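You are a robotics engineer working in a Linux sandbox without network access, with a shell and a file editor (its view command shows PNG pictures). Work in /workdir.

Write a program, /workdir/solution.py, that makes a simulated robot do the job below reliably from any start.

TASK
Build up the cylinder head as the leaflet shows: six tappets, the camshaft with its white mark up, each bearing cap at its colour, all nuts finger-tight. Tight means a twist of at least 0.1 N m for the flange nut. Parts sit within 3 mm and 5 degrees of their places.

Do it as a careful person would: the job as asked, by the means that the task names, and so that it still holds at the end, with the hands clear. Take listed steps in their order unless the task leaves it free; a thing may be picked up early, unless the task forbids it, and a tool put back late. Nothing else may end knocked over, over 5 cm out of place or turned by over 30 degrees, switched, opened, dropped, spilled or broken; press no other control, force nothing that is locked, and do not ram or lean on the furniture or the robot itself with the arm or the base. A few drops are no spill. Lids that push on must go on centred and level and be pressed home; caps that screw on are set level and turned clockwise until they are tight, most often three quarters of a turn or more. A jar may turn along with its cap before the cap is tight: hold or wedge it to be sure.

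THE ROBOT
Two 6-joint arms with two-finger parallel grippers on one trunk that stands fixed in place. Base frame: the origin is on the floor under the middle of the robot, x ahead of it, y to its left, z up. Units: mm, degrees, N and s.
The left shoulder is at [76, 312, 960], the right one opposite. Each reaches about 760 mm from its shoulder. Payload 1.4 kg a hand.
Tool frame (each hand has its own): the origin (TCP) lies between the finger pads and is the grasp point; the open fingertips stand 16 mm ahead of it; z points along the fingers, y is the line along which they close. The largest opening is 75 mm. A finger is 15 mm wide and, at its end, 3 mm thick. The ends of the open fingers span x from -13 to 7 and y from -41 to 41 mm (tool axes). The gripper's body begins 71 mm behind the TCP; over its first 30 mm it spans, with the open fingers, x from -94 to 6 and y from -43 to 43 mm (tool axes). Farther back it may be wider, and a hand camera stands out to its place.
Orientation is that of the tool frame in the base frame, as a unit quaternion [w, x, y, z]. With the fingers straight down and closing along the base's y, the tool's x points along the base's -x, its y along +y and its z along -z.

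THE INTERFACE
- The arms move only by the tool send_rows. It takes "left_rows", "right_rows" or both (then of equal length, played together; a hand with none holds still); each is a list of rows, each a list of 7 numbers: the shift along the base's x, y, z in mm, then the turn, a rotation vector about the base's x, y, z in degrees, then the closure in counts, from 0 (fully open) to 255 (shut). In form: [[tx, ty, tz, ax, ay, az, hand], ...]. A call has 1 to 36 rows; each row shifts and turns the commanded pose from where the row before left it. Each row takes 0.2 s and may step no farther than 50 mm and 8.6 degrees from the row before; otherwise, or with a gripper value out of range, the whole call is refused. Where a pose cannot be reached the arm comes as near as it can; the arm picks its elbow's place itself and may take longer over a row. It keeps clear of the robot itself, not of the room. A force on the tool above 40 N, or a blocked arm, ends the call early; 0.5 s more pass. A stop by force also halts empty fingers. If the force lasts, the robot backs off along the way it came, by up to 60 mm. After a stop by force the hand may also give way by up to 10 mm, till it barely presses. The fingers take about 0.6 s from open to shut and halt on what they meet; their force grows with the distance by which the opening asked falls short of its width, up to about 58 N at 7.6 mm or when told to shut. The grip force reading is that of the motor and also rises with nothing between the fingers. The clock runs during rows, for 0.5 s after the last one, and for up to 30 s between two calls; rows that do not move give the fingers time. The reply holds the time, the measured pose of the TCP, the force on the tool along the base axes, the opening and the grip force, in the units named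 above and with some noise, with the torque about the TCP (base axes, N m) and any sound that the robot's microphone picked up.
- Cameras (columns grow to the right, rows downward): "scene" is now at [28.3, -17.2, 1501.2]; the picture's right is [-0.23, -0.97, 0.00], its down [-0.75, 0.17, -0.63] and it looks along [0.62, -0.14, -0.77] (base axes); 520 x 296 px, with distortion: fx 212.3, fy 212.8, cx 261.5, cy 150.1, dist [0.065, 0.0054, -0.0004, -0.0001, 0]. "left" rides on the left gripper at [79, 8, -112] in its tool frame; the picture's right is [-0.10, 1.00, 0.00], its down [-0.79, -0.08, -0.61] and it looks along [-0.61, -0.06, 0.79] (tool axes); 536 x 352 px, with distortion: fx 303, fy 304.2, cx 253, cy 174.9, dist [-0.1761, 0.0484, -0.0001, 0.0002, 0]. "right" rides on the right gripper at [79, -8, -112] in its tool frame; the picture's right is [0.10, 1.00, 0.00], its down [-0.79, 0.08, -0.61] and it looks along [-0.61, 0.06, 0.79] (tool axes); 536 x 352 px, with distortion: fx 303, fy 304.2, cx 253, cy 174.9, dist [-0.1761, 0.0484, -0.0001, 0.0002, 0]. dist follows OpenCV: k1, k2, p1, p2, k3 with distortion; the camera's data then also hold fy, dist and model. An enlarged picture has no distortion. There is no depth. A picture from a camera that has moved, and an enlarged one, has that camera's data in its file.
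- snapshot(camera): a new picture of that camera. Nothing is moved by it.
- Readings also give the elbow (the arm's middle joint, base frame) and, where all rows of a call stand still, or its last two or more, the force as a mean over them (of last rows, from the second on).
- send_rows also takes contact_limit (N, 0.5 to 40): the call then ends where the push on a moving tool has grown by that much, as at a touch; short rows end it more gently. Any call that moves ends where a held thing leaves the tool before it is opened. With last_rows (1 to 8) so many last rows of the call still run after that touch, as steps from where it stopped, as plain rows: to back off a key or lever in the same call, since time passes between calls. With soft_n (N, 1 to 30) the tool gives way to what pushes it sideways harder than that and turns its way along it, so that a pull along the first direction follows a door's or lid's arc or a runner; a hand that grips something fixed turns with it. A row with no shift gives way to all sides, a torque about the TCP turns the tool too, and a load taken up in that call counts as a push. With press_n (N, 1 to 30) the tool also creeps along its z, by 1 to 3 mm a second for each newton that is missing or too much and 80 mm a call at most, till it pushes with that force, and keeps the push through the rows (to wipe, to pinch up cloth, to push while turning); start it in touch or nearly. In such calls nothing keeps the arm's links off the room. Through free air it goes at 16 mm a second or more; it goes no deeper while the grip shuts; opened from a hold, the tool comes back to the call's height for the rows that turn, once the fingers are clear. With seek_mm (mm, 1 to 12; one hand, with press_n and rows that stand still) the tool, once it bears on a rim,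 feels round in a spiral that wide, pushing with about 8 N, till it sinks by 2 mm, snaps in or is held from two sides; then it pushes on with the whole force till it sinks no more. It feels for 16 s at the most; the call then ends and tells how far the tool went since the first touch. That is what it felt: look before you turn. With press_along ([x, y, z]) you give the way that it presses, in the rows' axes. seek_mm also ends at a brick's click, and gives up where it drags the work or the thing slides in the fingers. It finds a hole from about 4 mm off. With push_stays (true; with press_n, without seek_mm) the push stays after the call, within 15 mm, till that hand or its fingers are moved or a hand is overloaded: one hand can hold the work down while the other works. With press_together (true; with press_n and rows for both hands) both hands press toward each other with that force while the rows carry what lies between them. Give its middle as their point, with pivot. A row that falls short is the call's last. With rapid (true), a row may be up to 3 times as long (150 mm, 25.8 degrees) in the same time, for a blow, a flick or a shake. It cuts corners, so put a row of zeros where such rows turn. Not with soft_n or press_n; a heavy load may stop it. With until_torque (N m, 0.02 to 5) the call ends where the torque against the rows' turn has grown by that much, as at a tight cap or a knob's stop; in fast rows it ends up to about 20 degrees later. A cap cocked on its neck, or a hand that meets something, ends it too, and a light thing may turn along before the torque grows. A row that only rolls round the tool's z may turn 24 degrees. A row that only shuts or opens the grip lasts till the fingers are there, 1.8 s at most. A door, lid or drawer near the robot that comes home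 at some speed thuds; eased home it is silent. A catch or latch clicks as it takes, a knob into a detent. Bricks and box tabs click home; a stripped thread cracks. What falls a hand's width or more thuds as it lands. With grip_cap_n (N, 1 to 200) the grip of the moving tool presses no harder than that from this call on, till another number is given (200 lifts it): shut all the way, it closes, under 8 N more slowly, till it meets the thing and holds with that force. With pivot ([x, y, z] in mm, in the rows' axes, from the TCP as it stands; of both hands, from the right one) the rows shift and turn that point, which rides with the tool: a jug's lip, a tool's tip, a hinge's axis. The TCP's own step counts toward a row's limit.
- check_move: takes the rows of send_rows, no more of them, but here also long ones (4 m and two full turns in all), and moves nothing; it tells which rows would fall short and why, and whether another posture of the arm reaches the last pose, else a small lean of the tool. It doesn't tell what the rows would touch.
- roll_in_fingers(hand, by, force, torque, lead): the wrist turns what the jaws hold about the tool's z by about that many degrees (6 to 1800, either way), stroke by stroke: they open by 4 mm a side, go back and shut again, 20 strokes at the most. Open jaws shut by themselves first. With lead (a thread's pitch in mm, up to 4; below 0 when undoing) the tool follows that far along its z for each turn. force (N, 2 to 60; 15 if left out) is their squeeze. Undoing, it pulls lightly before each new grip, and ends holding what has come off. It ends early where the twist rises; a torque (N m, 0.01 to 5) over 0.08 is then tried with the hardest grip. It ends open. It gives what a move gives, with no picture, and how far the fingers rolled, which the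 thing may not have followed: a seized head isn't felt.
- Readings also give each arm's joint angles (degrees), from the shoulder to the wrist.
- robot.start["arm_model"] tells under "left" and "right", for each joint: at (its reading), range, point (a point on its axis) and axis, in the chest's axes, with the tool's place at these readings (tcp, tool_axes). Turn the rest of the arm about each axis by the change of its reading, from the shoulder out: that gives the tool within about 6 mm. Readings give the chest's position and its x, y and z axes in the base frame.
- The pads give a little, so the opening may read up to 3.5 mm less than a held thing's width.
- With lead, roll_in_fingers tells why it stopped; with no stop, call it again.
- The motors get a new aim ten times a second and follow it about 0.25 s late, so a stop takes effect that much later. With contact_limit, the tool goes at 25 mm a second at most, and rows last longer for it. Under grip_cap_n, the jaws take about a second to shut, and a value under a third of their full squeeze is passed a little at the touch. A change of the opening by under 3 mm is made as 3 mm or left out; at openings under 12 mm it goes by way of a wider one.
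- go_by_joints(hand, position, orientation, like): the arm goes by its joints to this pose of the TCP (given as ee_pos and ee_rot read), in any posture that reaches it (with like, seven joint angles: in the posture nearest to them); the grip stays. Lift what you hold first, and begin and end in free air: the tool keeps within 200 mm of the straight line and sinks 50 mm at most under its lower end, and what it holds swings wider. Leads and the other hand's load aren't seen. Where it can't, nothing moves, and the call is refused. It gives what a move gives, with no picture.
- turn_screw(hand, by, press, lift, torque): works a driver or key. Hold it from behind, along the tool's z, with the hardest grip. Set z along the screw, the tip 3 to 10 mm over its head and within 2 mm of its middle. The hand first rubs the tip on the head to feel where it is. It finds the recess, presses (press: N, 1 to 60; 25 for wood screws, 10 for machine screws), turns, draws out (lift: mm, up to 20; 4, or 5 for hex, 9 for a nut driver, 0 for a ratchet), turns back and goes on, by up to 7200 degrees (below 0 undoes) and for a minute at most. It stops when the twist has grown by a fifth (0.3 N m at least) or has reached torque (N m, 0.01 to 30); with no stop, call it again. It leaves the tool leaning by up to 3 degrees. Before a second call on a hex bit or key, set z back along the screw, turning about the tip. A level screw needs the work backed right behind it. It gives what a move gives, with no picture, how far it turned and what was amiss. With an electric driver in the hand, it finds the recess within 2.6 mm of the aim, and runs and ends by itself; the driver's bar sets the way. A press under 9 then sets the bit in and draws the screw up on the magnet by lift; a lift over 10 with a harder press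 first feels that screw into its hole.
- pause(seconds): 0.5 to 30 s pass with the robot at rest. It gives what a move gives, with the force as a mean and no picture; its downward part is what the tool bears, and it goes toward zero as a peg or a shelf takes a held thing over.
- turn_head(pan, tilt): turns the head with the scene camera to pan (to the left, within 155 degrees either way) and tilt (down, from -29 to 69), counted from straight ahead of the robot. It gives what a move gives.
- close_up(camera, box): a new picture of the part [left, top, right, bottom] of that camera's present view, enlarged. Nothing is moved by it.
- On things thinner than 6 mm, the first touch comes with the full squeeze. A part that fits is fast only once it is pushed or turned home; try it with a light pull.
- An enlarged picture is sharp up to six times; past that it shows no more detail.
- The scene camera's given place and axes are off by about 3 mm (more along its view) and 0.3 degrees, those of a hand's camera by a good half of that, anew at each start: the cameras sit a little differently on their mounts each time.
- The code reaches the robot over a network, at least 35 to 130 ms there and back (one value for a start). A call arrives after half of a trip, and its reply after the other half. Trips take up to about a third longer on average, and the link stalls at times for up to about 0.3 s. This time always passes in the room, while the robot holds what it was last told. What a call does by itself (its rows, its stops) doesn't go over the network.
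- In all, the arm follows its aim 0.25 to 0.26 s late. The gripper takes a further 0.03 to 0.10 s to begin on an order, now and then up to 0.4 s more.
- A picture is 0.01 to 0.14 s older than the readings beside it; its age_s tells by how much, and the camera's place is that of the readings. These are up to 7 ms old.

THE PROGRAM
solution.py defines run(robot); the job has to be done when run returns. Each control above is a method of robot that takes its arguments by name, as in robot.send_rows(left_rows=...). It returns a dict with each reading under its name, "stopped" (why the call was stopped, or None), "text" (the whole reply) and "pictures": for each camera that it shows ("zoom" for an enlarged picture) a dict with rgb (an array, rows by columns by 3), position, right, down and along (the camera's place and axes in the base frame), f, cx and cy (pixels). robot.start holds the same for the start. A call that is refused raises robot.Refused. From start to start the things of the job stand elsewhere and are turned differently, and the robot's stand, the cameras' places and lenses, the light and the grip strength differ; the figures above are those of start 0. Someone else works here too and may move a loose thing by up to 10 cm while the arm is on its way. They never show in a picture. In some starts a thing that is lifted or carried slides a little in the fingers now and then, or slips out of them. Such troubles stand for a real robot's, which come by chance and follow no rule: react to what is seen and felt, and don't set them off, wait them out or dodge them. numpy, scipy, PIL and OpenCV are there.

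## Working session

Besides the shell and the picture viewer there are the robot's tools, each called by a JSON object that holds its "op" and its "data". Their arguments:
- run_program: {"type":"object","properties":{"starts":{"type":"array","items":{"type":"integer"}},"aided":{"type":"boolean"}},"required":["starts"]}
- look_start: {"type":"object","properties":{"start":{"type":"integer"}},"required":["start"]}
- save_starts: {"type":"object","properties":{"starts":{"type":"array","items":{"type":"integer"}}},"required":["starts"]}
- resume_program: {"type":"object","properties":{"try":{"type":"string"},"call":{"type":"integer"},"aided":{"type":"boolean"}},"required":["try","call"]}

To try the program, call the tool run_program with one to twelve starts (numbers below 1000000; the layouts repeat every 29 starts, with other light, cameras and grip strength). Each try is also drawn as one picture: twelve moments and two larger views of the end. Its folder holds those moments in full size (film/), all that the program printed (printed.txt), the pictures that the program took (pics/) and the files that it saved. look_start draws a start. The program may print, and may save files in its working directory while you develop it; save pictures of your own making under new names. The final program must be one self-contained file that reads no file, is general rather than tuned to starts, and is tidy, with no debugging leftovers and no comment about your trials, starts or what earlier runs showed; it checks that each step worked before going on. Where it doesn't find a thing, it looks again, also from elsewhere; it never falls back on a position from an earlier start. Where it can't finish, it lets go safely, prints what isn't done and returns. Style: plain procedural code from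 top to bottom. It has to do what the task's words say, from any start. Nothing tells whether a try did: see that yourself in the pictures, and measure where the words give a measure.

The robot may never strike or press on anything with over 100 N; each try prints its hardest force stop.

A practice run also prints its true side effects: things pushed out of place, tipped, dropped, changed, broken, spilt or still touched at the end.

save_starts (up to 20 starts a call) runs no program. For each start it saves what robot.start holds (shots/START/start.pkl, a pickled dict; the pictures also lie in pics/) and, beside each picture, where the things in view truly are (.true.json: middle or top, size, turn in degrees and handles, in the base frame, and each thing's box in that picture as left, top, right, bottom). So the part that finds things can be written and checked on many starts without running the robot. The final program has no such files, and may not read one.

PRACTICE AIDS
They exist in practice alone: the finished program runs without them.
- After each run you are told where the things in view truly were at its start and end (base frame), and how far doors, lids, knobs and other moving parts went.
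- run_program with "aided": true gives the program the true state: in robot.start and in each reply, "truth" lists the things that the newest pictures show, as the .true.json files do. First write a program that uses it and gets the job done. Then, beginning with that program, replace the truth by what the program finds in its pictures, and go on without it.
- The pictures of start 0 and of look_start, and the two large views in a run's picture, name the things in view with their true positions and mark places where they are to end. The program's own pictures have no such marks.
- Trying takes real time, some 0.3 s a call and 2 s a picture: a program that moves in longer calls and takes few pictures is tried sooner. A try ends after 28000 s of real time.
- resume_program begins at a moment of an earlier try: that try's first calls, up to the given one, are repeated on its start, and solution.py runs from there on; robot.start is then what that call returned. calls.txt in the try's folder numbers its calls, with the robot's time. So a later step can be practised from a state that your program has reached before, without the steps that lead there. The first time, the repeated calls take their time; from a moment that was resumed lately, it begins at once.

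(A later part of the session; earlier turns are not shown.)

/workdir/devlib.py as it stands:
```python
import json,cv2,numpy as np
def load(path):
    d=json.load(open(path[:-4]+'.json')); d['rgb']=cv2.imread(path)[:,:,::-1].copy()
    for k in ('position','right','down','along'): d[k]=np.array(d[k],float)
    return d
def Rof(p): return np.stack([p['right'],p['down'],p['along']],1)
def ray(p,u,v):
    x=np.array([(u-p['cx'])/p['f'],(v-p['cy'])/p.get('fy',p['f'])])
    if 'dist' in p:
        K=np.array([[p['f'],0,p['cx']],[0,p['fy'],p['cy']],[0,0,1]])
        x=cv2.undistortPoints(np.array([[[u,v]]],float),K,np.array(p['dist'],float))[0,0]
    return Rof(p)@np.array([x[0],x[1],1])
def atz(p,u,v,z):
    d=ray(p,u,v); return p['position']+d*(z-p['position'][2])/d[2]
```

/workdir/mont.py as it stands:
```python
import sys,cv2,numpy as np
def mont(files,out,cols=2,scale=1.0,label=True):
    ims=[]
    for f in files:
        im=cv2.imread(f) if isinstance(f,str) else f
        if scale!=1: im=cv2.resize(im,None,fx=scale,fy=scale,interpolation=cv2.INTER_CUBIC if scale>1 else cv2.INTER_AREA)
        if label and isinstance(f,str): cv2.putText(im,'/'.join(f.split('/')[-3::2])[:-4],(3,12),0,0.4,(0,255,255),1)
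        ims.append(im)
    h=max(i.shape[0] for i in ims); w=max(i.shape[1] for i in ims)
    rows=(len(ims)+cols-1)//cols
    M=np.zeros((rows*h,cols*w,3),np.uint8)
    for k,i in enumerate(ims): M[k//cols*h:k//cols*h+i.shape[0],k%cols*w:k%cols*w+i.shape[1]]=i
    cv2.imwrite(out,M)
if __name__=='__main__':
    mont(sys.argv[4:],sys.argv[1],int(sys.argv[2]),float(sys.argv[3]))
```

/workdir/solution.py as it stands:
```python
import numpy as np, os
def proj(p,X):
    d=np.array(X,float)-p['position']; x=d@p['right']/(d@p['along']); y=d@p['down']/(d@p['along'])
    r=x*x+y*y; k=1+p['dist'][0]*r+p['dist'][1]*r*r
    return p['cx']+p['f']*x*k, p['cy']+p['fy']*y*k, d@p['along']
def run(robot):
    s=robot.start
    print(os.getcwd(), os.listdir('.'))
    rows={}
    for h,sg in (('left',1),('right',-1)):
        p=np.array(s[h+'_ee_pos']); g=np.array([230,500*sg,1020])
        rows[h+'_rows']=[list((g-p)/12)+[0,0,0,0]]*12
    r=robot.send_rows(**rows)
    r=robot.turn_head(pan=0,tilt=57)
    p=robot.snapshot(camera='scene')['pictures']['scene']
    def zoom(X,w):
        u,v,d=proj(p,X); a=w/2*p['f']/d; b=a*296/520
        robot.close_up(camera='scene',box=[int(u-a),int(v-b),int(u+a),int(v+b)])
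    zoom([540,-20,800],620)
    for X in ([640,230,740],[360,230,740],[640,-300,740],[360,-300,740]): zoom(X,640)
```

{"op": "run_program", "data": {"starts": [0,1,2,3,4,5,6,7,8,9,10,11]}}

```text
start 0: the program ran to its end; ended at 5 s after 8 calls; force stops 0; side effects: none; picture: runs/005_start0/film.png
truly, at the start (base frame, mm): bucket tappet middle [530.0, 177.0, 752.0], turned 26.0 degrees; bucket tappet middle [591.0, 195.0, 752.0], turned -96.0 degrees; bucket tappet middle [507.0, 381.0, 752.0], turned -110.0 degrees; bucket tappet middle [704.0, 173.0, 752.0], turned 15.0 degrees; bucket tappet middle [646.0, 196.0, 752.0], turned 131.0 degrees; bucket tappet middle [603.0, 290.0, 752.0], turned -96.0 degrees; camshaft middle [429.0, -342.0, 775.0], turned -94.0 degrees; red-marked bearing cap middle [542.0, -425.0, 749.0], turned 129.0 degrees; yellow-marked bearing cap middle [755.0, -303.0, 749.0], turned -129.0 degrees; flange nut middle [492.0, 103.0, 745.0], turned -146.0 degrees; flange nut middle [402.0, 340.0, 745.0], turned 18.0 degrees; flange nut middle [461.0, 249.0, 745.0], turned 62.0 degrees; flange nut middle [398.0, 93.0, 745.0], turned 1.0 degrees; flange nut middle [435.0, 205.0, 745.0], turned 135.0 degrees; flange nut middle [486.0, 298.0, 745.0], turned 30.0 degrees; camshaft cradle middle [428.0, -356.0, 757.0], turned -94.0 degrees
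truly, at the end (base frame, mm): bucket tappet middle [530.0, 177.0, 752.0], turned 26.0 degrees; bucket tappet middle [591.0, 195.0, 752.0], turned -96.0 degrees; bucket tappet middle [507.0, 381.0, 752.0], turned -110.0 degrees; bucket tappet middle [704.0, 173.0, 752.0], turned 15.0 degrees; bucket tappet middle [646.0, 196.0, 752.0], turned 131.0 degrees; bucket tappet middle [603.0, 290.0, 752.0], turned -96.0 degrees; camshaft middle [429.0, -342.0, 775.0], turned -94.0 degrees; red-marked bearing cap middle [542.0, -425.0, 749.0], turned 129.0 degrees; yellow-marked bearing cap middle [755.0, -303.0, 749.0], turned -129.0 degrees; blue-marked bearing cap middle [561.0, -317.0, 749.0], turned 53.0 degrees; flange nut middle [492.0, 103.0, 745.0], turned -146.0 degrees; flange nut middle [402.0, 340.0, 745.0], turned 18.0 degrees; flange nut middle [398.0, 93.0, 745.0], turned 1.0 degrees; flange nut middle [435.0, 205.0, 745.0], turned 135.0 degrees; camshaft cradle middle [428.0, -356.0, 757.0], turned -94.0 degrees
/workdir/runs/005_start0 ['.link', 'solution.py', 'printed.txt', 'pics']

start 1: the program ran to its end; ended at 4 s after 8 calls; force stops 0; side effects: none; picture: runs/005_start1/film.png
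truly, at the start (base frame, mm): bucket tappet middle [580.0, 221.0, 752.0], turned 171.0 degrees; bucket tappet middle [523.0, 143.0, 752.0], turned -100.0 degrees; bucket tappet middle [534.0, 369.0, 752.0], turned -115.0 degrees; bucket tappet middle [626.0, 115.0, 752.0], turned -29.0 degrees; bucket tappet middle [701.0, 176.0, 752.0], turned -173.0 degrees; bucket tappet middle [485.0, 318.0, 752.0], turned 17.0 degrees; camshaft middle [323.0, -332.0, 775.0], turned -84.0 degrees; red-marked bearing cap middle [478.0, -418.0, 749.0], turned -15.0 degrees; yellow-marked bearing cap middle [481.0, -542.0, 749.0], turned 49.0 degrees; blue-marked bearing cap middle [477.0, -339.0, 749.0], turned 51.0 degrees; flange nut middle [370.0, 15.0, 745.0], turned -92.0 degrees; flange nut middle [341.0, 181.0, 745.0], turned 140.0 degrees; flange nut middle [448.0, 267.0, 745.0], turned 91.0 degrees; flange nut middle [411.0, 76.0, 745.0], turned -6.0 degrees; flange nut middle [302.0, 53.0, 745.0], turned 49.0 degrees; flange nut middle [473.0, 215.0, 745.0], turned 116.0 degrees
truly, at the end (base frame, mm): bucket tappet middle [580.0, 221.0, 752.0], turned 171.0 degrees; bucket tappet middle [523.0, 143.0, 752.0], turned -100.0 degrees; bucket tappet middle [534.0, 369.0, 752.0], turned -115.0 degrees; bucket tappet middle [626.0, 115.0, 752.0], turned -29.0 degrees; bucket tappet middle [701.0, 176.0, 752.0], turned -173.0 degrees; bucket tappet middle [485.0, 318.0, 752.0], turned 17.0 degrees; camshaft middle [323.0, -332.0, 775.0], turned -84.0 degrees; red-marked bearing cap middle [478.0, -418.0, 749.0], turned -15.0 degrees; yellow-marked bearing cap middle [481.0, -542.0, 749.0], turned 49.0 degrees; blue-marked bearing cap middle [477.0, -339.0, 749.0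], turned 51.0 degrees; flange nut middle [370.0, 15.0, 745.0], turned -92.0 degrees; flange nut middle [341.0, 181.0, 745.0], turned 140.0 degrees; flange nut middle [411.0, 76.0, 745.0], turned -6.0 degrees; flange nut middle [302.0, 53.0, 745.0], turned 49.0 degrees; flange nut middle [473.0, 215.0, 745.0], turned 116.0 degrees; camshaft cradle middle [324.0, -346.0, 757.0], turned -84.0 degrees
/workdir/runs/005_start1 ['.link', 'solution.py', 'printed.txt', 'pics']

start 2: the program ran to its end; ended at 5 s after 8 calls; force stops 0; side effects: none; picture: runs/005_start2/film.png
truly, at the start (base frame, mm): bucket tappet middle [380.0, 216.0, 752.0], turned -10.0 degrees; bucket tappet middle [391.0, 313.0, 752.0], turned -40.0 degrees; bucket tappet middle [323.0, 373.0, 752.0], turned 35.0 degrees; bucket tappet middle [429.0, 257.0, 752.0], turned -99.0 degrees; bucket tappet middle [588.0, 260.0, 752.0], turned 17.0 degrees; bucket tappet middle [505.0, 313.0, 752.0], turned 106.0 degrees; camshaft middle [266.0, -230.0, 775.0], turned -97.0 degrees; red-marked bearing cap middle [459.0, -261.0, 749.0], turned -144.0 degrees; yellow-marked bearing cap middle [611.0, -363.0, 749.0], turned 130.0 degrees; blue-marked bearing cap middle [535.0, -219.0, 749.0], turned 164.0 degrees; flange nut middle [278.0, 191.0, 745.0], turned -119.0 degrees; flange nut middle [270.0, 261.0, 745.0], turned -46.0 degrees; flange nut middle [250.0, 357.0, 745.0], turned 82.0 degrees; flange nut middle [237.0, 129.0, 745.0], turned -69.0 degrees; flange nut middle [328.0, 210.0, 745.0], turned 6.0 degrees; flange nut middle [302.0, 312.0, 745.0], turned -121.0 degrees
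truly, at the end (base frame, mm): bucket tappet middle [380.0, 216.0, 752.0], turned -10.0 degrees; bucket tappet middle [391.0, 313.0, 752.0], turned -40.0 degrees; bucket tappet middle [323.0, 373.0, 752.0], turned 35.0 degrees; bucket tappet middle [429.0, 257.0, 752.0], turned -99.0 degrees; bucket tappet middle [588.0, 260.0, 752.0], turned 17.0 degrees; bucket tappet middle [505.0, 313.0, 752.0], turned 106.0 degrees; camshaft middle [266.0, -230.0, 775.0], turned -97.0 degrees; red-marked bearing cap middle [459.0, -261.0, 749.0], turned -144.0 degrees; yellow-marked bearing cap middle [611.0, -363.0, 749.0], turned 130.0 degrees; blue-marked bearing cap middle [535.0, -219.0, 749.0], turned 164.0 degrees; flange nut middle [278.0, 191.0, 745.0], turned -119.0 degrees; flange nut middle [270.0, 261.0, 745.0], turned -46.0 degrees; flange nut middle [250.0, 357.0, 745.0], turned 82.0 degrees; flange nut middle [237.0, 129.0, 745.0], turned -69.0 degrees; flange nut middle [328.0, 210.0, 745.0], turned 6.0 degrees; flange nut middle [302.0, 312.0, 745.0], turned -121.0 degrees
/workdir/runs/005_start2 ['.link', 'solution.py', 'printed.txt', 'pics']

start 3: the program ran to its end; ended at 4 s after 8 calls; force stops 0; side effects: none; picture: runs/005_start3/film.png
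truly, at the start (base frame, mm): bucket tappet middle [519.0, 222.0, 752.0], turned -104.0 degrees; bucket tappet middle [607.0, 339.0, 752.0], turned 162.0 degrees; bucket tappet middle [399.0, 281.0, 752.0], turned -70.0 degrees; bucket tappet middle [656.0, 236.0, 752.0], turned 109.0 degrees; bucket tappet middle [780.0, 241.0, 752.0], turned -112.0 degrees; bucket tappet middle [431.0, 417.0, 752.0], turned 167.0 degrees; camshaft middle [408.0, -194.0, 775.0], turned -91.0 degrees; red-marked bearing cap middle [630.0, -237.0, 749.0], turned -131.0 degrees; yellow-marked bearing cap middle [540.0, -452.0, 749.0], turned 23.0 degrees; blue-marked bearing cap middle [544.0, -240.0, 749.0], turned -73.0 degrees; flange nut middle [478.0, 290.0, 745.0], turned -118.0 degrees; flange nut middle [358.0, 277.0, 745.0], turned -105.0 degrees; flange nut middle [311.0, 242.0, 745.0], turned -42.0 degrees; flange nut middle [413.0, 202.0, 745.0], turned 96.0 degrees; flange nut middle [550.0, 266.0, 745.0], turned 60.0 degrees; flange nut middle [290.0, 327.0, 745.0], turned -155.0 degrees
truly, at the end (base frame, mm): bucket tappet middle [519.0, 222.0, 752.0], turned -104.0 degrees; bucket tappet middle [607.0, 339.0, 752.0], turned 162.0 degrees; bucket tappet middle [399.0, 281.0, 752.0], turned -70.0 degrees; bucket tappet middle [656.0, 236.0, 752.0], turned 109.0 degrees; bucket tappet middle [780.0, 241.0, 752.0], turned -112.0 degrees; bucket tappet middle [431.0, 417.0, 752.0], turned 167.0 degrees; camshaft middle [408.0, -194.0, 775.0], turned -91.0 degrees; red-marked bearing cap middle [630.0, -237.0, 749.0], turned -131.0 degrees; yellow-marked bearing cap middle [540.0, -452.0, 749.0], turned 23.0 degrees; blue-marked bearing cap middle [544.0, -240.0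, 749.0], turned -73.0 degrees; flange nut middle [478.0, 290.0, 745.0], turned -118.0 degrees; flange nut middle [358.0, 277.0, 745.0], turned -105.0 degrees; flange nut middle [311.0, 242.0, 745.0], turned -42.0 degrees; flange nut middle [413.0, 202.0, 745.0], turned 96.0 degrees; flange nut middle [550.0, 266.0, 745.0], turned 60.0 degrees; flange nut middle [290.0, 327.0, 745.0], turned -155.0 degrees
/workdir/runs/005_start3 ['.link', 'solution.py', 'printed.txt', 'pics']

start 4: the program ran to its end; ended at 4 s after 8 calls; force stops 0; side effects: none; picture: runs/005_start4/film.png
truly, at the start (base frame, mm): bucket tappet middle [349.0, 199.0, 752.0], turned -13.0 degrees; bucket tappet middle [350.0, 287.0, 752.0], turned 101.0 degrees; bucket tappet middle [416.0, 474.0, 752.0], turned -85.0 degrees; bucket tappet middle [597.0, 281.0, 752.0], turned -149.0 degrees; bucket tappet middle [523.0, 266.0, 752.0], turned -137.0 degrees; bucket tappet middle [648.0, 364.0, 752.0], turned 41.0 degrees; camshaft middle [349.0, -215.0, 775.0], turned -86.0 degrees; red-marked bearing cap middle [622.0, -274.0, 749.0], turned 25.0 degrees; yellow-marked bearing cap middle [479.0, -326.0, 749.0], turned -44.0 degrees; blue-marked bearing cap middle [523.0, -204.0, 749.0], turned 153.0 degrees; flange nut middle [355.0, 245.0, 745.0], turned 151.0 degrees; flange nut middle [280.0, 230.0, 745.0], turned -32.0 degrees; flange nut middle [279.0, 313.0, 745.0], turned -122.0 degrees; flange nut middle [425.0, 236.0, 745.0], turned -63.0 degrees; flange nut middle [433.0, 303.0, 745.0], turned -89.0 degrees; flange nut middle [300.0, 405.0, 745.0], turned 164.0 degrees
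truly, at the end (base frame, mm): bucket tappet middle [349.0, 199.0, 752.0], turned -13.0 degrees; bucket tappet middle [350.0, 287.0, 752.0], turned 101.0 degrees; bucket tappet middle [416.0, 474.0, 752.0], turned -85.0 degrees; bucket tappet middle [597.0, 281.0, 752.0], turned -149.0 degrees; bucket tappet middle [523.0, 266.0, 752.0], turned -137.0 degrees; bucket tappet middle [648.0, 364.0, 752.0], turned 41.0 degrees; camshaft middle [349.0, -215.0, 775.0], turned -86.0 degrees; red-marked bearing cap middle [622.0, -274.0, 749.0], turned 25.0 degrees; yellow-marked bearing cap middle [479.0, -326.0, 749.0], turned -44.0 degrees; blue-marked bearing cap middle [523.0, -204.0, 749.0], turned 153.0 degrees; flange nut middle [355.0, 245.0, 745.0], turned 151.0 degrees; flange nut middle [280.0, 230.0, 745.0], turned -32.0 degrees; flange nut middle [279.0, 313.0, 745.0], turned -122.0 degrees; flange nut middle [425.0, 236.0, 745.0], turned -63.0 degrees; flange nut middle [433.0, 303.0, 745.0], turned -89.0 degrees; flange nut middle [300.0, 405.0, 745.0], turned 164.0 degrees
/workdir/runs/005_start4 ['.link', 'solution.py', 'printed.txt', 'pics']

start 5: the program ran to its end; ended at 5 s after 8 calls; force stops 0; side effects: none; picture: runs/005_start5/film.png
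truly, at the start (base frame, mm): bucket tappet middle [531.0, 200.0, 752.0], turned 66.0 degrees; bucket tappet middle [451.0, 322.0, 752.0], turned -66.0 degrees; bucket tappet middle [505.0, 354.0, 752.0], turned 127.0 degrees; bucket tappet middle [648.0, 241.0, 752.0], turned 37.0 degrees; bucket tappet middle [519.0, 286.0, 752.0], turned 81.0 degrees; bucket tappet middle [679.0, 405.0, 752.0], turned 134.0 degrees; camshaft middle [411.0, -155.0, 775.0], turned -83.0 degrees; red-marked bearing cap middle [550.0, -265.0, 749.0], turned -11.0 degrees; yellow-marked bearing cap middle [709.0, -331.0, 749.0], turned -119.0 degrees; blue-marked bearing cap middle [630.0, -241.0, 749.0], turned -38.0 degrees; flange nut middle [426.0, 223.0, 745.0], turned 95.0 degrees; flange nut middle [352.0, 210.0, 745.0], turned -154.0 degrees; flange nut middle [392.0, 290.0, 745.0], turned -14.0 degrees; flange nut middle [442.0, 127.0, 745.0], turned -24.0 degrees; flange nut middle [580.0, 282.0, 745.0], turned -47.0 degrees; flange nut middle [420.0, 371.0, 745.0], turned 2.0 degrees
truly, at the end (base frame, mm): bucket tappet middle [531.0, 200.0, 752.0], turned 66.0 degrees; bucket tappet middle [451.0, 322.0, 752.0], turned -66.0 degrees; bucket tappet middle [505.0, 354.0, 752.0], turned 127.0 degrees; bucket tappet middle [648.0, 241.0, 752.0], turned 37.0 degrees; bucket tappet middle [519.0, 286.0, 752.0], turned 81.0 degrees; bucket tappet middle [679.0, 405.0, 752.0], turned 134.0 degrees; camshaft middle [411.0, -155.0, 775.0], turned -83.0 degrees; red-marked bearing cap middle [550.0, -265.0, 749.0], turned -11.0 degrees; yellow-marked bearing cap middle [709.0, -331.0, 749.0], turned -119.0 degrees; blue-marked bearing cap middle [630.0, -241.0, 749.0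], turned -38.0 degrees; flange nut middle [426.0, 223.0, 745.0], turned 95.0 degrees; flange nut middle [352.0, 210.0, 745.0], turned -154.0 degrees; flange nut middle [392.0, 290.0, 745.0], turned -14.0 degrees; flange nut middle [442.0, 127.0, 745.0], turned -24.0 degrees; flange nut middle [580.0, 282.0, 745.0], turned -47.0 degrees; flange nut middle [420.0, 371.0, 745.0], turned 2.0 degrees
/workdir/runs/005_start5 ['.link', 'solution.py', 'printed.txt', 'pics']

start 6: the program ran to its end; ended at 4 s after 8 calls; force stops 0; side effects: none; picture: runs/005_start6/film.png
truly, at the start (base frame, mm): bucket tappet middle [451.0, 193.0, 752.0], turned 149.0 degrees; bucket tappet middle [562.0, 229.0, 752.0], turned -88.0 degrees; bucket tappet middle [552.0, 310.0, 752.0], turned 32.0 degrees; bucket tappet middle [678.0, 215.0, 752.0], turned -63.0 degrees; bucket tappet middle [508.0, 209.0, 752.0], turned -64.0 degrees; bucket tappet middle [588.0, 380.0, 752.0], turned -109.0 degrees; camshaft middle [359.0, -151.0, 775.0], turned -95.0 degrees; red-marked bearing cap middle [515.0, -256.0, 749.0], turned 107.0 degrees; yellow-marked bearing cap middle [746.0, -396.0, 749.0], turned 127.0 degrees; blue-marked bearing cap middle [619.0, -226.0, 749.0], turned 126.0 degrees; flange nut middle [350.0, 167.0, 745.0], turned -79.0 degrees; flange nut middle [382.0, 205.0, 745.0], turned -88.0 degrees; flange nut middle [342.0, 218.0, 745.0], turned -37.0 degrees; flange nut middle [406.0, 65.0, 745.0], turned -103.0 degrees; flange nut middle [457.0, 242.0, 745.0], turned -28.0 degrees; flange nut middle [526.0, 354.0, 745.0], turned -153.0 degrees
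truly, at the end (base frame, mm): bucket tappet middle [451.0, 193.0, 752.0], turned 149.0 degrees; bucket tappet middle [562.0, 229.0, 752.0], turned -88.0 degrees; bucket tappet middle [552.0, 310.0, 752.0], turned 32.0 degrees; bucket tappet middle [678.0, 215.0, 752.0], turned -63.0 degrees; bucket tappet middle [508.0, 209.0, 752.0], turned -64.0 degrees; bucket tappet middle [588.0, 380.0, 752.0], turned -109.0 degrees; camshaft middle [359.0, -151.0, 775.0], turned -95.0 degrees; red-marked bearing cap middle [515.0, -256.0, 749.0], turned 107.0 degrees; yellow-marked bearing cap middle [746.0, -396.0, 749.0], turned 127.0 degrees; blue-marked bearing cap middle [619.0, -226.0, 749.0], turned 126.0 degrees; flange nut middle [350.0, 167.0, 745.0], turned -79.0 degrees; flange nut middle [382.0, 205.0, 745.0], turned -88.0 degrees; flange nut middle [342.0, 218.0, 745.0], turned -37.0 degrees; flange nut middle [406.0, 65.0, 745.0], turned -103.0 degrees; flange nut middle [457.0, 242.0, 745.0], turned -28.0 degrees; flange nut middle [526.0, 354.0, 745.0], turned -153.0 degrees
/workdir/runs/005_start6 ['.link', 'solution.py', 'printed.txt', 'pics']

start 7: the program ran to its end; ended at 5 s after 8 calls; force stops 0; side effects: none; picture: runs/005_start7/film.png
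truly, at the start (base frame, mm): bucket tappet middle [516.0, 140.0, 752.0], turned -49.0 degrees; bucket tappet middle [535.0, 205.0, 752.0], turned -27.0 degrees; bucket tappet middle [450.0, 368.0, 752.0], turned 49.0 degrees; bucket tappet middle [669.0, 71.0, 752.0], turned 48.0 degrees; bucket tappet middle [680.0, 141.0, 752.0], turned -37.0 degrees; bucket tappet middle [739.0, 195.0, 752.0], turned 123.0 degrees; camshaft middle [318.0, -358.0, 775.0], turned -97.0 degrees; red-marked bearing cap middle [490.0, -398.0, 749.0], turned 105.0 degrees; yellow-marked bearing cap middle [535.0, -551.0, 749.0], turned 28.0 degrees; blue-marked bearing cap middle [423.0, -307.0, 749.0], turned 16.0 degrees; flange nut middle [368.0, 131.0, 745.0], turned -109.0 degrees; flange nut middle [346.0, 175.0, 745.0], turned 41.0 degrees; flange nut middle [489.0, 260.0, 745.0], turned 70.0 degrees; flange nut middle [428.0, 62.0, 745.0], turned 37.0 degrees; flange nut middle [375.0, 30.0, 745.0], turned -72.0 degrees; flange nut middle [320.0, 320.0, 745.0], turned -113.0 degrees
truly, at the end (base frame, mm): bucket tappet middle [516.0, 140.0, 752.0], turned -49.0 degrees; bucket tappet middle [535.0, 205.0, 752.0], turned -27.0 degrees; bucket tappet middle [450.0, 368.0, 752.0], turned 49.0 degrees; bucket tappet middle [669.0, 71.0, 752.0], turned 48.0 degrees; bucket tappet middle [680.0, 141.0, 752.0], turned -37.0 degrees; bucket tappet middle [739.0, 195.0, 752.0], turned 123.0 degrees; camshaft middle [318.0, -358.0, 775.0], turned -97.0 degrees; red-marked bearing cap middle [490.0, -398.0, 749.0], turned 105.0 degrees; yellow-marked bearing cap middle [535.0, -551.0, 749.0], turned 28.0 degrees; blue-marked bearing cap middle [423.0, -307.0, 749.0], turned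 16.0 degrees; flange nut middle [368.0, 131.0, 745.0], turned -109.0 degrees; flange nut middle [346.0, 175.0, 745.0], turned 41.0 degrees; flange nut middle [428.0, 62.0, 745.0], turned 37.0 degrees; flange nut middle [375.0, 30.0, 745.0], turned -72.0 degrees; flange nut middle [320.0, 320.0, 745.0], turned -113.0 degrees; camshaft cradle middle [316.0, -372.0, 757.0], turned -97.0 degrees
/workdir/runs/005_start7 ['.link', 'solution.py', 'printed.txt', 'pics']

start 8: the program ran to its end; ended at 5 s after 8 calls; force stops 0; side effects: none; picture: runs/005_start8/film.png
truly, at the start (base frame, mm): bucket tappet middle [451.0, 184.0, 752.0], turned 103.0 degrees; bucket tappet middle [517.0, 289.0, 752.0], turned 39.0 degrees; bucket tappet middle [456.0, 293.0, 752.0], turned -44.0 degrees; bucket tappet middle [580.0, 11.0, 752.0], turned 170.0 degrees; bucket tappet middle [558.0, 168.0, 752.0], turned 116.0 degrees; bucket tappet middle [581.0, 319.0, 752.0], turned -53.0 degrees; camshaft middle [258.0, -293.0, 775.0], turned -90.0 degrees; red-marked bearing cap middle [352.0, -386.0, 749.0], turned 31.0 degrees; yellow-marked bearing cap middle [538.0, -508.0, 749.0], turned -5.0 degrees; blue-marked bearing cap middle [461.0, -276.0, 749.0], turned 83.0 degrees; flange nut middle [322.0, -27.0, 745.0], turned -120.0 degrees; flange nut middle [235.0, 70.0, 745.0], turned -31.0 degrees; flange nut middle [230.0, 210.0, 745.0], turned 108.0 degrees; flange nut middle [339.0, 65.0, 745.0], turned 106.0 degrees; flange nut middle [398.0, 270.0, 745.0], turned 70.0 degrees; flange nut middle [316.0, 268.0, 745.0], turned -36.0 degrees
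truly, at the end (base frame, mm): bucket tappet middle [451.0, 184.0, 752.0], turned 103.0 degrees; bucket tappet middle [517.0, 289.0, 752.0], turned 39.0 degrees; bucket tappet middle [456.0, 293.0, 752.0], turned -44.0 degrees; bucket tappet middle [580.0, 11.0, 752.0], turned 170.0 degrees; bucket tappet middle [558.0, 168.0, 752.0], turned 116.0 degrees; bucket tappet middle [581.0, 319.0, 752.0], turned -53.0 degrees; camshaft middle [258.0, -293.0, 775.0], turned -90.0 degrees; red-marked bearing cap middle [352.0, -386.0, 749.0], turned 31.0 degrees; yellow-marked bearing cap middle [538.0, -508.0, 749.0], turned -5.0 degrees; blue-marked bearing cap middle [461.0, -276.0, 749.0], turned 83.0 degrees; flange nut middle [322.0, -27.0, 745.0], turned -120.0 degrees; flange nut middle [230.0, 210.0, 745.0], turned 108.0 degrees; flange nut middle [339.0, 65.0, 745.0], turned 106.0 degrees; flange nut middle [398.0, 270.0, 745.0], turned 70.0 degrees; flange nut middle [316.0, 268.0, 745.0], turned -36.0 degrees; camshaft cradle middle [258.0, -307.0, 757.0], turned -90.0 degrees
/workdir/runs/005_start8 ['.link', 'solution.py', 'printed.txt', 'pics']

start 9: the program ran to its end; ended at 5 s after 8 calls; force stops 0; side effects: none; picture: runs/005_start9/film.png
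truly, at the start (base frame, mm): bucket tappet middle [575.0, 176.0, 752.0], turned -99.0 degrees; bucket tappet middle [456.0, 168.0, 752.0], turned -94.0 degrees; bucket tappet middle [351.0, 273.0, 752.0], turned -140.0 degrees; bucket tappet middle [521.0, 149.0, 752.0], turned -165.0 degrees; bucket tappet middle [523.0, 301.0, 752.0], turned 77.0 degrees; bucket tappet middle [571.0, 242.0, 752.0], turned -139.0 degrees; camshaft middle [260.0, -255.0, 775.0], turned -94.0 degrees; red-marked bearing cap middle [473.0, -365.0, 749.0], turned 46.0 degrees; yellow-marked bearing cap middle [353.0, -370.0, 749.0], turned 38.0 degrees; blue-marked bearing cap middle [656.0, -208.0, 749.0], turned -58.0 degrees; flange nut middle [343.0, -78.0, 745.0], turned 141.0 degrees; flange nut middle [253.0, 63.0, 745.0], turned 57.0 degrees; flange nut middle [368.0, 178.0, 745.0], turned 142.0 degrees; flange nut middle [297.0, 55.0, 745.0], turned -126.0 degrees; flange nut middle [346.0, 49.0, 745.0], turned -139.0 degrees; flange nut middle [322.0, 171.0, 745.0], turned 121.0 degrees
truly, at the end (base frame, mm): bucket tappet middle [575.0, 176.0, 752.0], turned -99.0 degrees; bucket tappet middle [456.0, 168.0, 752.0], turned -94.0 degrees; bucket tappet middle [351.0, 273.0, 752.0], turned -140.0 degrees; bucket tappet middle [521.0, 149.0, 752.0], turned -165.0 degrees; bucket tappet middle [523.0, 301.0, 752.0], turned 77.0 degrees; bucket tappet middle [571.0, 242.0, 752.0], turned -139.0 degrees; camshaft middle [260.0, -255.0, 775.0], turned -94.0 degrees; red-marked bearing cap middle [473.0, -365.0, 749.0], turned 46.0 degrees; yellow-marked bearing cap middle [353.0, -370.0, 749.0], turned 38.0 degrees; blue-marked bearing cap middle [656.0, -208.0, 749.0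], turned -58.0 degrees; flange nut middle [343.0, -78.0, 745.0], turned 141.0 degrees; flange nut middle [253.0, 63.0, 745.0], turned 57.0 degrees; flange nut middle [368.0, 178.0, 745.0], turned 142.0 degrees; flange nut middle [297.0, 55.0, 745.0], turned -126.0 degrees; flange nut middle [346.0, 49.0, 745.0], turned -139.0 degrees; flange nut middle [322.0, 171.0, 745.0], turned 121.0 degrees
/workdir/runs/005_start9 ['.link', 'solution.py', 'printed.txt', 'pics']

start 10: the program ran to its end; ended at 5 s after 8 calls; force stops 0; side effects: none; picture: runs/005_start10/film.png
truly, at the start (base frame, mm): bucket tappet middle [341.0, 105.0, 752.0], turned -26.0 degrees; bucket tappet middle [326.0, 167.0, 752.0], turned -30.0 degrees; bucket tappet middle [374.0, 308.0, 752.0], turned -42.0 degrees; bucket tappet middle [430.0, 230.0, 752.0], turned -26.0 degrees; bucket tappet middle [557.0, 287.0, 752.0], turned 55.0 degrees; bucket tappet middle [687.0, 306.0, 752.0], turned -15.0 degrees; camshaft middle [316.0, -199.0, 775.0], turned -83.0 degrees; red-marked bearing cap middle [684.0, -270.0, 749.0], turned -77.0 degrees; yellow-marked bearing cap middle [550.0, -322.0, 749.0], turned 114.0 degrees; blue-marked bearing cap middle [434.0, -252.0, 749.0], turned -31.0 degrees; flange nut middle [305.0, 262.0, 745.0], turned 11.0 degrees; flange nut middle [312.0, 333.0, 745.0], turned -163.0 degrees; flange nut middle [293.0, 424.0, 745.0], turned 94.0 degrees; flange nut middle [502.0, 200.0, 745.0], turned 157.0 degrees; flange nut middle [429.0, 308.0, 745.0], turned 135.0 degrees; flange nut middle [442.0, 459.0, 745.0], turned 113.0 degrees
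truly, at the end (base frame, mm): bucket tappet middle [341.0, 105.0, 752.0], turned -26.0 degrees; bucket tappet middle [326.0, 167.0, 752.0], turned -30.0 degrees; bucket tappet middle [374.0, 308.0, 752.0], turned -42.0 degrees; bucket tappet middle [430.0, 230.0, 752.0], turned -26.0 degrees; bucket tappet middle [557.0, 287.0, 752.0], turned 55.0 degrees; bucket tappet middle [687.0, 306.0, 752.0], turned -15.0 degrees; camshaft middle [316.0, -199.0, 775.0], turned -83.0 degrees; red-marked bearing cap middle [684.0, -270.0, 749.0], turned -77.0 degrees; yellow-marked bearing cap middle [550.0, -322.0, 749.0], turned 114.0 degrees; blue-marked bearing cap middle [434.0, -252.0, 749.0], turned -31.0 degrees; flange nut middle [305.0, 262.0, 745.0], turned 11.0 degrees; flange nut middle [312.0, 333.0, 745.0], turned -163.0 degrees; flange nut middle [293.0, 424.0, 745.0], turned 94.0 degrees; flange nut middle [502.0, 200.0, 745.0], turned 157.0 degrees; flange nut middle [429.0, 308.0, 745.0], turned 135.0 degrees; flange nut middle [442.0, 459.0, 745.0], turned 113.0 degrees
/workdir/runs/005_start10 ['.link', 'solution.py', 'printed.txt', 'pics']

start 11: the program ran to its end; ended at 5 s after 8 calls; force stops 0; side effects: none; picture: runs/005_start11/film.png
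truly, at the start (base frame, mm): bucket tappet middle [357.0, 28.0, 752.0], turned -21.0 degrees; bucket tappet middle [405.0, 116.0, 752.0], turned 133.0 degrees; bucket tappet middle [508.0, 191.0, 752.0], turned 65.0 degrees; bucket tappet middle [679.0, 55.0, 752.0], turned -72.0 degrees; bucket tappet middle [541.0, 70.0, 752.0], turned -71.0 degrees; bucket tappet middle [552.0, 137.0, 752.0], turned -103.0 degrees; camshaft middle [293.0, -378.0, 775.0], turned -98.0 degrees; red-marked bearing cap middle [400.0, -366.0, 749.0], turned -99.0 degrees; yellow-marked bearing cap middle [447.0, -464.0, 749.0], turned -25.0 degrees; blue-marked bearing cap middle [593.0, -405.0, 749.0], turned -148.0 degrees; flange nut middle [365.0, -66.0, 745.0], turned 96.0 degrees; flange nut middle [260.0, 49.0, 745.0], turned 146.0 degrees; flange nut middle [376.0, 234.0, 745.0], turned -14.0 degrees; flange nut middle [274.0, -90.0, 745.0], turned 175.0 degrees; flange nut middle [408.0, 173.0, 745.0], turned -31.0 degrees; flange nut middle [329.0, 122.0, 745.0], turned 55.0 degrees
truly, at the end (base frame, mm): bucket tappet middle [357.0, 28.0, 752.0], turned -21.0 degrees; bucket tappet middle [405.0, 116.0, 752.0], turned 133.0 degrees; bucket tappet middle [508.0, 191.0, 752.0], turned 65.0 degrees; bucket tappet middle [679.0, 55.0, 752.0], turned -72.0 degrees; bucket tappet middle [541.0, 70.0, 752.0], turned -71.0 degrees; bucket tappet middle [552.0, 137.0, 752.0], turned -103.0 degrees; camshaft middle [293.0, -378.0, 775.0], turned -98.0 degrees; red-marked bearing cap middle [400.0, -366.0, 749.0], turned -99.0 degrees; yellow-marked bearing cap middle [447.0, -464.0, 749.0], turned -25.0 degrees; blue-marked bearing cap middle [593.0, -405.0, 749.0],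 turned -148.0 degrees; flange nut middle [365.0, -66.0, 745.0], turned 96.0 degrees; flange nut middle [376.0, 234.0, 745.0], turned -14.0 degrees; flange nut middle [274.0, -90.0, 745.0], turned 175.0 degrees; flange nut middle [408.0, 173.0, 745.0], turned -31.0 degrees; flange nut middle [329.0, 122.0, 745.0], turned 55.0 degrees; camshaft cradle middle [291.0, -391.0, 757.0], turned -98.0 degrees
/workdir/runs/005_start11 ['.link', 'solution.py', 'printed.txt', 'pics']
```

```bash
cd /workdir; ls runs; cat runs/*start11/printed.txt
```

```text
002_start1
004_start0
005_start0
005_start1
005_start10
005_start11
005_start2
005_start3
005_start4
005_start5
005_start6
005_start7
005_start8
005_start9
/workdir/runs/005_start11 ['.link', 'solution.py', 'printed.txt', 'pics']
```

```bash
cd /workdir; ls runs/005_start0/pics | tr '\n' ' '
python3 - <<'E'
from devlib import *
import glob
from mont import mont
for s in range(12):
    p=load(f'runs/005_start{s}/pics/004_zoom.png')
    # orthophoto at deck height
    xs=np.arange(760,340,-1.);ys=np.arange(260,-300,-1.)
    X=np.stack(np.broadcast_arrays(xs[:,None],ys[None,:],826.),-1)-p['position']
    c=X@Rof(p); u=p['cx']+p['f']*c[...,0]/c[...,2]; v=p['cy']+p['f']*c[...,1]/c[...,2]
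    im=cv2.remap(p['rgb'][:,:,::-1],u.astype('f4'),v.astype('f4'),cv2.INTER_LINEAR)
    for x in range(400,760,100): cv2.line(im,(0,760-x),(30,760-x),(0,255,255)); cv2.putText(im,str(x),(0,758-x),0,.5,(0,255,255))
    for y in range(-200,260,100): cv2.line(im,(260-y,400),(260-y,420),(0,255,255)); cv2.putText(im,str(y),(262-y,415),0,.5,(0,255,255))
    cv2.imwrite(f'tmp/o{s}.png',im)
mont([f'tmp/o{s}.png' for s in range(12)],'tmp/a.png',4,0.7)
E
```

```text
000_left.json 000_left.png 000_right.json 000_right.png 000_scene.json 000_scene.png 003_scene.json 003_scene.png 004_zoom.json 004_zoom.png 005_zoom.json 005_zoom.png 006_zoom.json 006_zoom.png 007_zoom.json 007_zoom.png 008_zoom.json 008_zoom.png 
```

View /workdir/tmp/a.png

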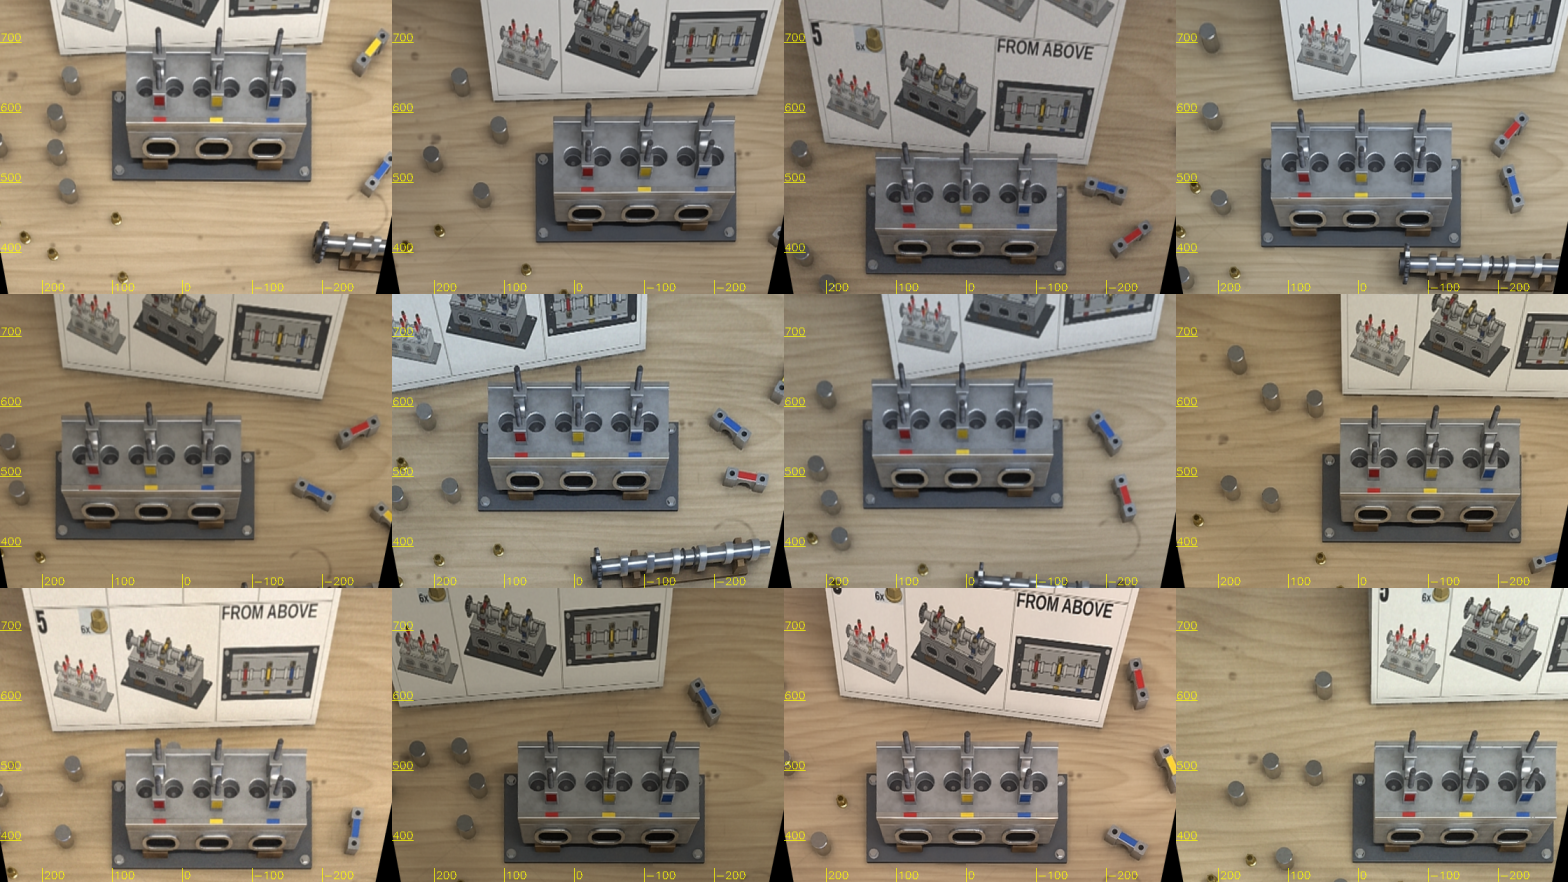

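```bash
cd /workdir; cat > base.py <<'E'
import numpy as np, os, pickle, cv2
from scipy.spatial.transform import Rotation as Rot
np.set_printoptions(precision=1,suppress=True,linewidth=170)
def quat(q): return Rot.from_quat([q[1],q[2],q[3],q[0]]).as_matrix()
def rv(R): return np.degrees(Rot.from_matrix(R).as_rotvec())
def rot(v): return Rot.from_rotvec(np.radians(v)).as_matrix()
DOWN=np.diag([-1.,1,-1])
def ori(az,tilt,roll=0): return rot([0,0,az])@rot([0,-tilt,0])@DOWN@rot([0,0,roll])
def proj(p,X):
    d=np.array(X,float)-p['position']; x=d@p['right']/(d@p['along']); y=d@p['down']/(d@p['along'])
    r=x*x+y*y; k=1+p['dist'][0]*r+p['dist'][1]*r*r
    return p['cx']+p['f']*x*k, p['cy']+p['fy']*y*k, d@p['along']
class B:
    def __init__(s,robot):
        s.r=robot; s.last=robot.start; s.n=0; s.log=[]
        s.cmd={h:s.meas(h) for h in ('left','right')}; s.grip={'left':0,'right':0}
    def meas(s,h): return np.array(s.last[h+'_ee_pos']),quat(s.last[h+'_ee_rot'])
    def call(s,name,**k):
        r=getattr(s.r,name)(**k); s.n+=1
        if 'left_ee_pos' in r: s.last=r
        s.log.append((s.n,name,k,{a:b for a,b in r.items() if a!='pictures'},{h:s.cmd[h] for h in s.cmd}))
        return r
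    def move(s,h,p=None,R=None,g=None,step=30,astep=7,hold=0,**k):
        p0,R0=s.cmd[h]; p=p0 if p is None else np.array(p,float); R=R0 if R is None else R
        if g is not None: s.grip[h]=g
        w=rv(R@R0.T); n=int(max(1,np.ceil(np.linalg.norm(p-p0)/step),np.ceil(np.linalg.norm(w)/astep)))
        rows=[list((p-p0)/n)+list(w/n)+[s.grip[h]]]*n+[[0]*6+[s.grip[h]]]*hold
        s.cmd[h]=(p,R)
        for i in range(0,len(rows),36):
            r=s.call('send_rows',**{h+'_rows':rows[i:i+36]},**k)
            if r['stopped']: print('STOP',r['stopped']); break
        return r
    def rep(s,h,tag=''):
        p,R=s.meas(h); print(s.n,tag,'t',s.last['time'],'p',p,'err',p-s.cmd[h][0],rv(R@s.cmd[h][1].T),'F',s.last[h+'_wrist_force'],'q',s.last[h+'_joint angles'],s.last[h+'_finger_gap'])
    def park(s):
        for h,sg in (('left',1),('right',-1)): s.move(h,[230,500*sg,1020],DOWN)
    def snap(s,c): return s.call('snapshot',camera=c)['pictures'][c]
    def zoom(s,p,X,w):
        u,v,d=proj(p,X); a=w/2*p['f']/d; b=a*296/520
        return s.call('close_up',camera='scene',box=[int(u-a),int(v-b),int(u+a),int(v+b)])['pictures']['zoom']
    def save(s): pickle.dump(s.log,open('log.pkl','wb'))
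E
cat base.py > solution.py; cat >> solution.py <<'E'
def run(robot):
    b=B(robot); b.park(); h='left'; b.rep(h)
    for i in range(2): b.move(h); b.rep(h,'zero')
    b.call('turn_head',pan=10,tilt=50); p=b.snap('scene')
    for P,R in (([300,80,1050],ori(-90,40)),([300,80,1000],ori(-80,10)),([400,120,1100],ori(-30,70,90)),([400,120,1100],ori(-30,80,0)),([330,120,1000],ori(-20,0,0))):
        b.move(h,P,R); b.rep(h,'show'); b.zoom(p,np.array(P)-R[:,2]*90,420)
    b.move(h,[430,60,980],ori(-30,20)); b.rep(h)
    for d in ([1,0,0],[0,-1,0],[0,0,-1],[-1,0,0],[0,1,0],[0,0,1]):
        o=b.meas(h)[0]; out=[]
        for i in range(8):
            b.move(h,b.cmd[h][0]+np.array(d)*1.0); out.append(b.meas(h)[0]-o)
        print(d,np.array(out).T); b.rep(h)
    for P,R in (([470,60,930],ori(-30,20)),([470,0,920],ori(0,30)),([470,-40,920],ori(-40,30)),([450,80,920],ori(-70,10)),([420,20,930],ori(0,15)),([470,60,900],ori(-30,45))):
        b.move(h,P,R); b.rep(h,'view'); b.snap(h)
        for box in ([0,0,268,176],[268,0,536,176],[134,60,402,236]): b.call('close_up',camera=h,box=box)
    print(b.last['text'])
    b.save()
E
```

```text
(no output)
```

{"op": "run_program", "data": {"starts": [2]}}

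```text
start 2: the program ran to its end; ended at 75 s after 95 calls; force stops 0; side effects: none; picture: runs/006_start2/film.png
truly, at the start (base frame, mm): bucket tappet middle [380.0, 216.0, 752.0], turned -10.0 degrees; bucket tappet middle [391.0, 313.0, 752.0], turned -40.0 degrees; bucket tappet middle [323.0, 373.0, 752.0], turned 35.0 degrees; bucket tappet middle [429.0, 257.0, 752.0], turned -99.0 degrees; bucket tappet middle [588.0, 260.0, 752.0], turned 17.0 degrees; bucket tappet middle [505.0, 313.0, 752.0], turned 106.0 degrees; camshaft middle [266.0, -230.0, 775.0], turned -97.0 degrees; red-marked bearing cap middle [459.0, -261.0, 749.0], turned -144.0 degrees; yellow-marked bearing cap middle [611.0, -363.0, 749.0], turned 130.0 degrees; blue-marked bearing cap middle [535.0, -219.0, 749.0], turned 164.0 degrees; flange nut middle [278.0, 191.0, 745.0], turned -119.0 degrees; flange nut middle [270.0, 261.0, 745.0], turned -46.0 degrees; flange nut middle [250.0, 357.0, 745.0], turned 82.0 degrees; flange nut middle [237.0, 129.0, 745.0], turned -69.0 degrees; flange nut middle [328.0, 210.0, 745.0], turned 6.0 degrees; flange nut middle [302.0, 312.0, 745.0], turned -121.0 degrees
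truly, at the end (base frame, mm): bucket tappet middle [380.0, 216.0, 752.0], turned -10.0 degrees; bucket tappet middle [391.0, 313.0, 752.0], turned -40.0 degrees; bucket tappet middle [323.0, 373.0, 752.0], turned 35.0 degrees; bucket tappet middle [429.0, 257.0, 752.0], turned -99.0 degrees; bucket tappet middle [505.0, 313.0, 752.0], turned 106.0 degrees; camshaft middle [266.0, -230.0, 775.0], turned -97.0 degrees; red-marked bearing cap middle [459.0, -261.0, 749.0], turned -144.0 degrees; yellow-marked bearing cap middle [611.0, -363.0, 749.0], turned 130.0 degrees; blue-marked bearing cap middle [535.0, -219.0, 749.0], turned 164.0 degrees; flange nut middle [278.0, 191.0, 745.0], turned -119.0 degrees; flange nut middle [270.0, 261.0, 745.0], turned -46.0 degrees; flange nut middle [250.0, 357.0, 745.0], turned 82.0 degrees; flange nut middle [237.0, 129.0, 745.0], turned -69.0 degrees; flange nut middle [302.0, 312.0, 745.0], turned -121.0 degrees; leaflet middle [692.0, 9.0, 873.0], turned -94.0 degrees; camshaft cradle middle [264.0, -244.0, 757.0], turned -97.0 degrees
 -2.2  -3.7  -4.2  -4.7  -6.1  -6.8]
 [  0.3   0.1   0.8   0.4   0.8   0.4  -0.4   0.2]
 [ -1.7  -1.7  -4.5  -6.4  -8.   -9.2 -10.4 -12.9]]
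49  t 49.7 p [432.6  52.7 968.2] err [ 2.6  0.7 -3.8] [ 0.2  0.7 -0.1] F [3.6, -2.1, 1.1] q [33.6, 31.6, 0.0, 66.4, 62.7, 90.9, 3.3] 75.0
[0, 1, 0] [[-0.6 -0.4 -0.4 -1.2 -0.9 -1.5 -1.8 -1.6]
 [ 0.5  0.7  0.6  2.5  2.8  3.5  4.   4.1]
 [-1.2 -1.4 -1.4 -3.9 -3.9 -4.4 -4.  -4.1]]
57  t 56.1 p [431.   56.8 964.1] err [ 1.  -3.2 -7.9] [ 0.5  1.3 -0. ] F [4.2, -4.7, 1.4] q [33.3, 31.2, 0.0, 68.0, 62.1, 90.9, 3.2] 75.0
[0, 0, 1] [[ 0.   0.   0.   0.   0.1  0.  -0.7 -1.3]
 [ 0.1  0.1  0.1  0.2  0.3  0.4  0.8  1.5]
 [ 0.   0.1  0.2  0.3  0.8  1.   1.   1.6]]
65  t 62.3 p [429.7  58.3 965.7] err [ -0.3  -1.7 -14.3] [0.6 1.5 0. ] F [-0.6, 0.6, -2.6] q [33.2, 31.1, 0.0, 67.8, 62.7, 90.9, 3.2] 75.0
66 view t 63.5 p [460.8  63.  930.9] err [-9.2  3.   0.9] [1.  0.9 0.6] F [-6.3, 3.3, -1.4] q [30.7, 36.8, 0.0, 66.6, 57.9, 90.7, 1.1] 75.0
71 view t 65.4 p [461.8   1.6 922.7] err [-8.2  1.6  2.7] [-0.1  1.3 -2.4] F [-4.9, 3.9, -1.1] q [39.4, 38.7, 0.0, 66.9, 50.7, 106.8, 33.5] 75.0
76 view t 67.5 p [471.  -35.4 926.8] err [1.  4.6 6.8] [ 0.  -0.6  2.1] F [-4.9, 5.2, -1.3] q [39.5, 41.4, 0.0, 62.8, 45.4, 91.1, 1.2] 75.0
81 view t 69.6 p [451.4  75.7 925.5] err [ 1.4 -4.3  5.5] [-0.7 -1.2  1.6] F [-6.5, 3.7, -1.9] q [31.0, 41.5, 0.0, 59.5, 69.7, 84.0, -37.1] 75.0
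86 view t 72.6 p [420.9  19.1 918.8] err [  0.9  -0.9 -11.2] [ 0.2  1.2 -2.1] F [3.6, -2.8, -1.2] q [37.7, 41.0, 0.0, 61.8, 65.9, 98.1, 34.9] 75.0
91 view t 74.9 p [424.3  56.3 901.8] err [-45.7  -3.7   1.8] [ 1.2  9.3 -0.6] F [-15.1, 1.6, 15.6] q [32.8, 16.7, 0.0, 108.4, 18.4, 88.4, 4.2] 74.4
time: 74.9
left_ee_pos: [424.3, 56.3, 901.8]
left_ee_rot: [0.293, 0.239, 0.919, -0.111]
left_wrist_force: [-15.1, 1.6, 15.6]
left_torque: [0.44, -0.12, 0.61]
left_finger_gap: 74.4
left_grip_force: 0.1
left_joint angles: [32.8, 16.7, 0.0, 108.4, 18.4, 88.4, 4.2]
left_elbow: [140.9, 248.0, 1213.0]
right_ee_pos: [227.4, -501.8, 1018.0]
right_ee_rot: [-0.004, 0.001, 1.0, -0.001]
right_wrist_force: [0.1, 0.2, -0.9]
right_torque: [-0.03, -0.01, -0.05]
right_finger_gap: 75.0
right_grip_force: 0.1
right_joint angles: [-43.5, 5.2, 0.0, 90.6, 84.5, 90.5, -43.3]
right_elbow: [92.0, -330.1, 1223.1]
left joints allow a turn about the tool's z of: [120.0, -120.0]
chest position: [-0.7, 0.2, 959.9]
chest axes: [[1.0, 0.0, 0.0007], [0.0, 1.0, -0.0001], [-0.0007, 0.0001, 1.0]]
head pan, tilt: [10.0, 50.1]
```

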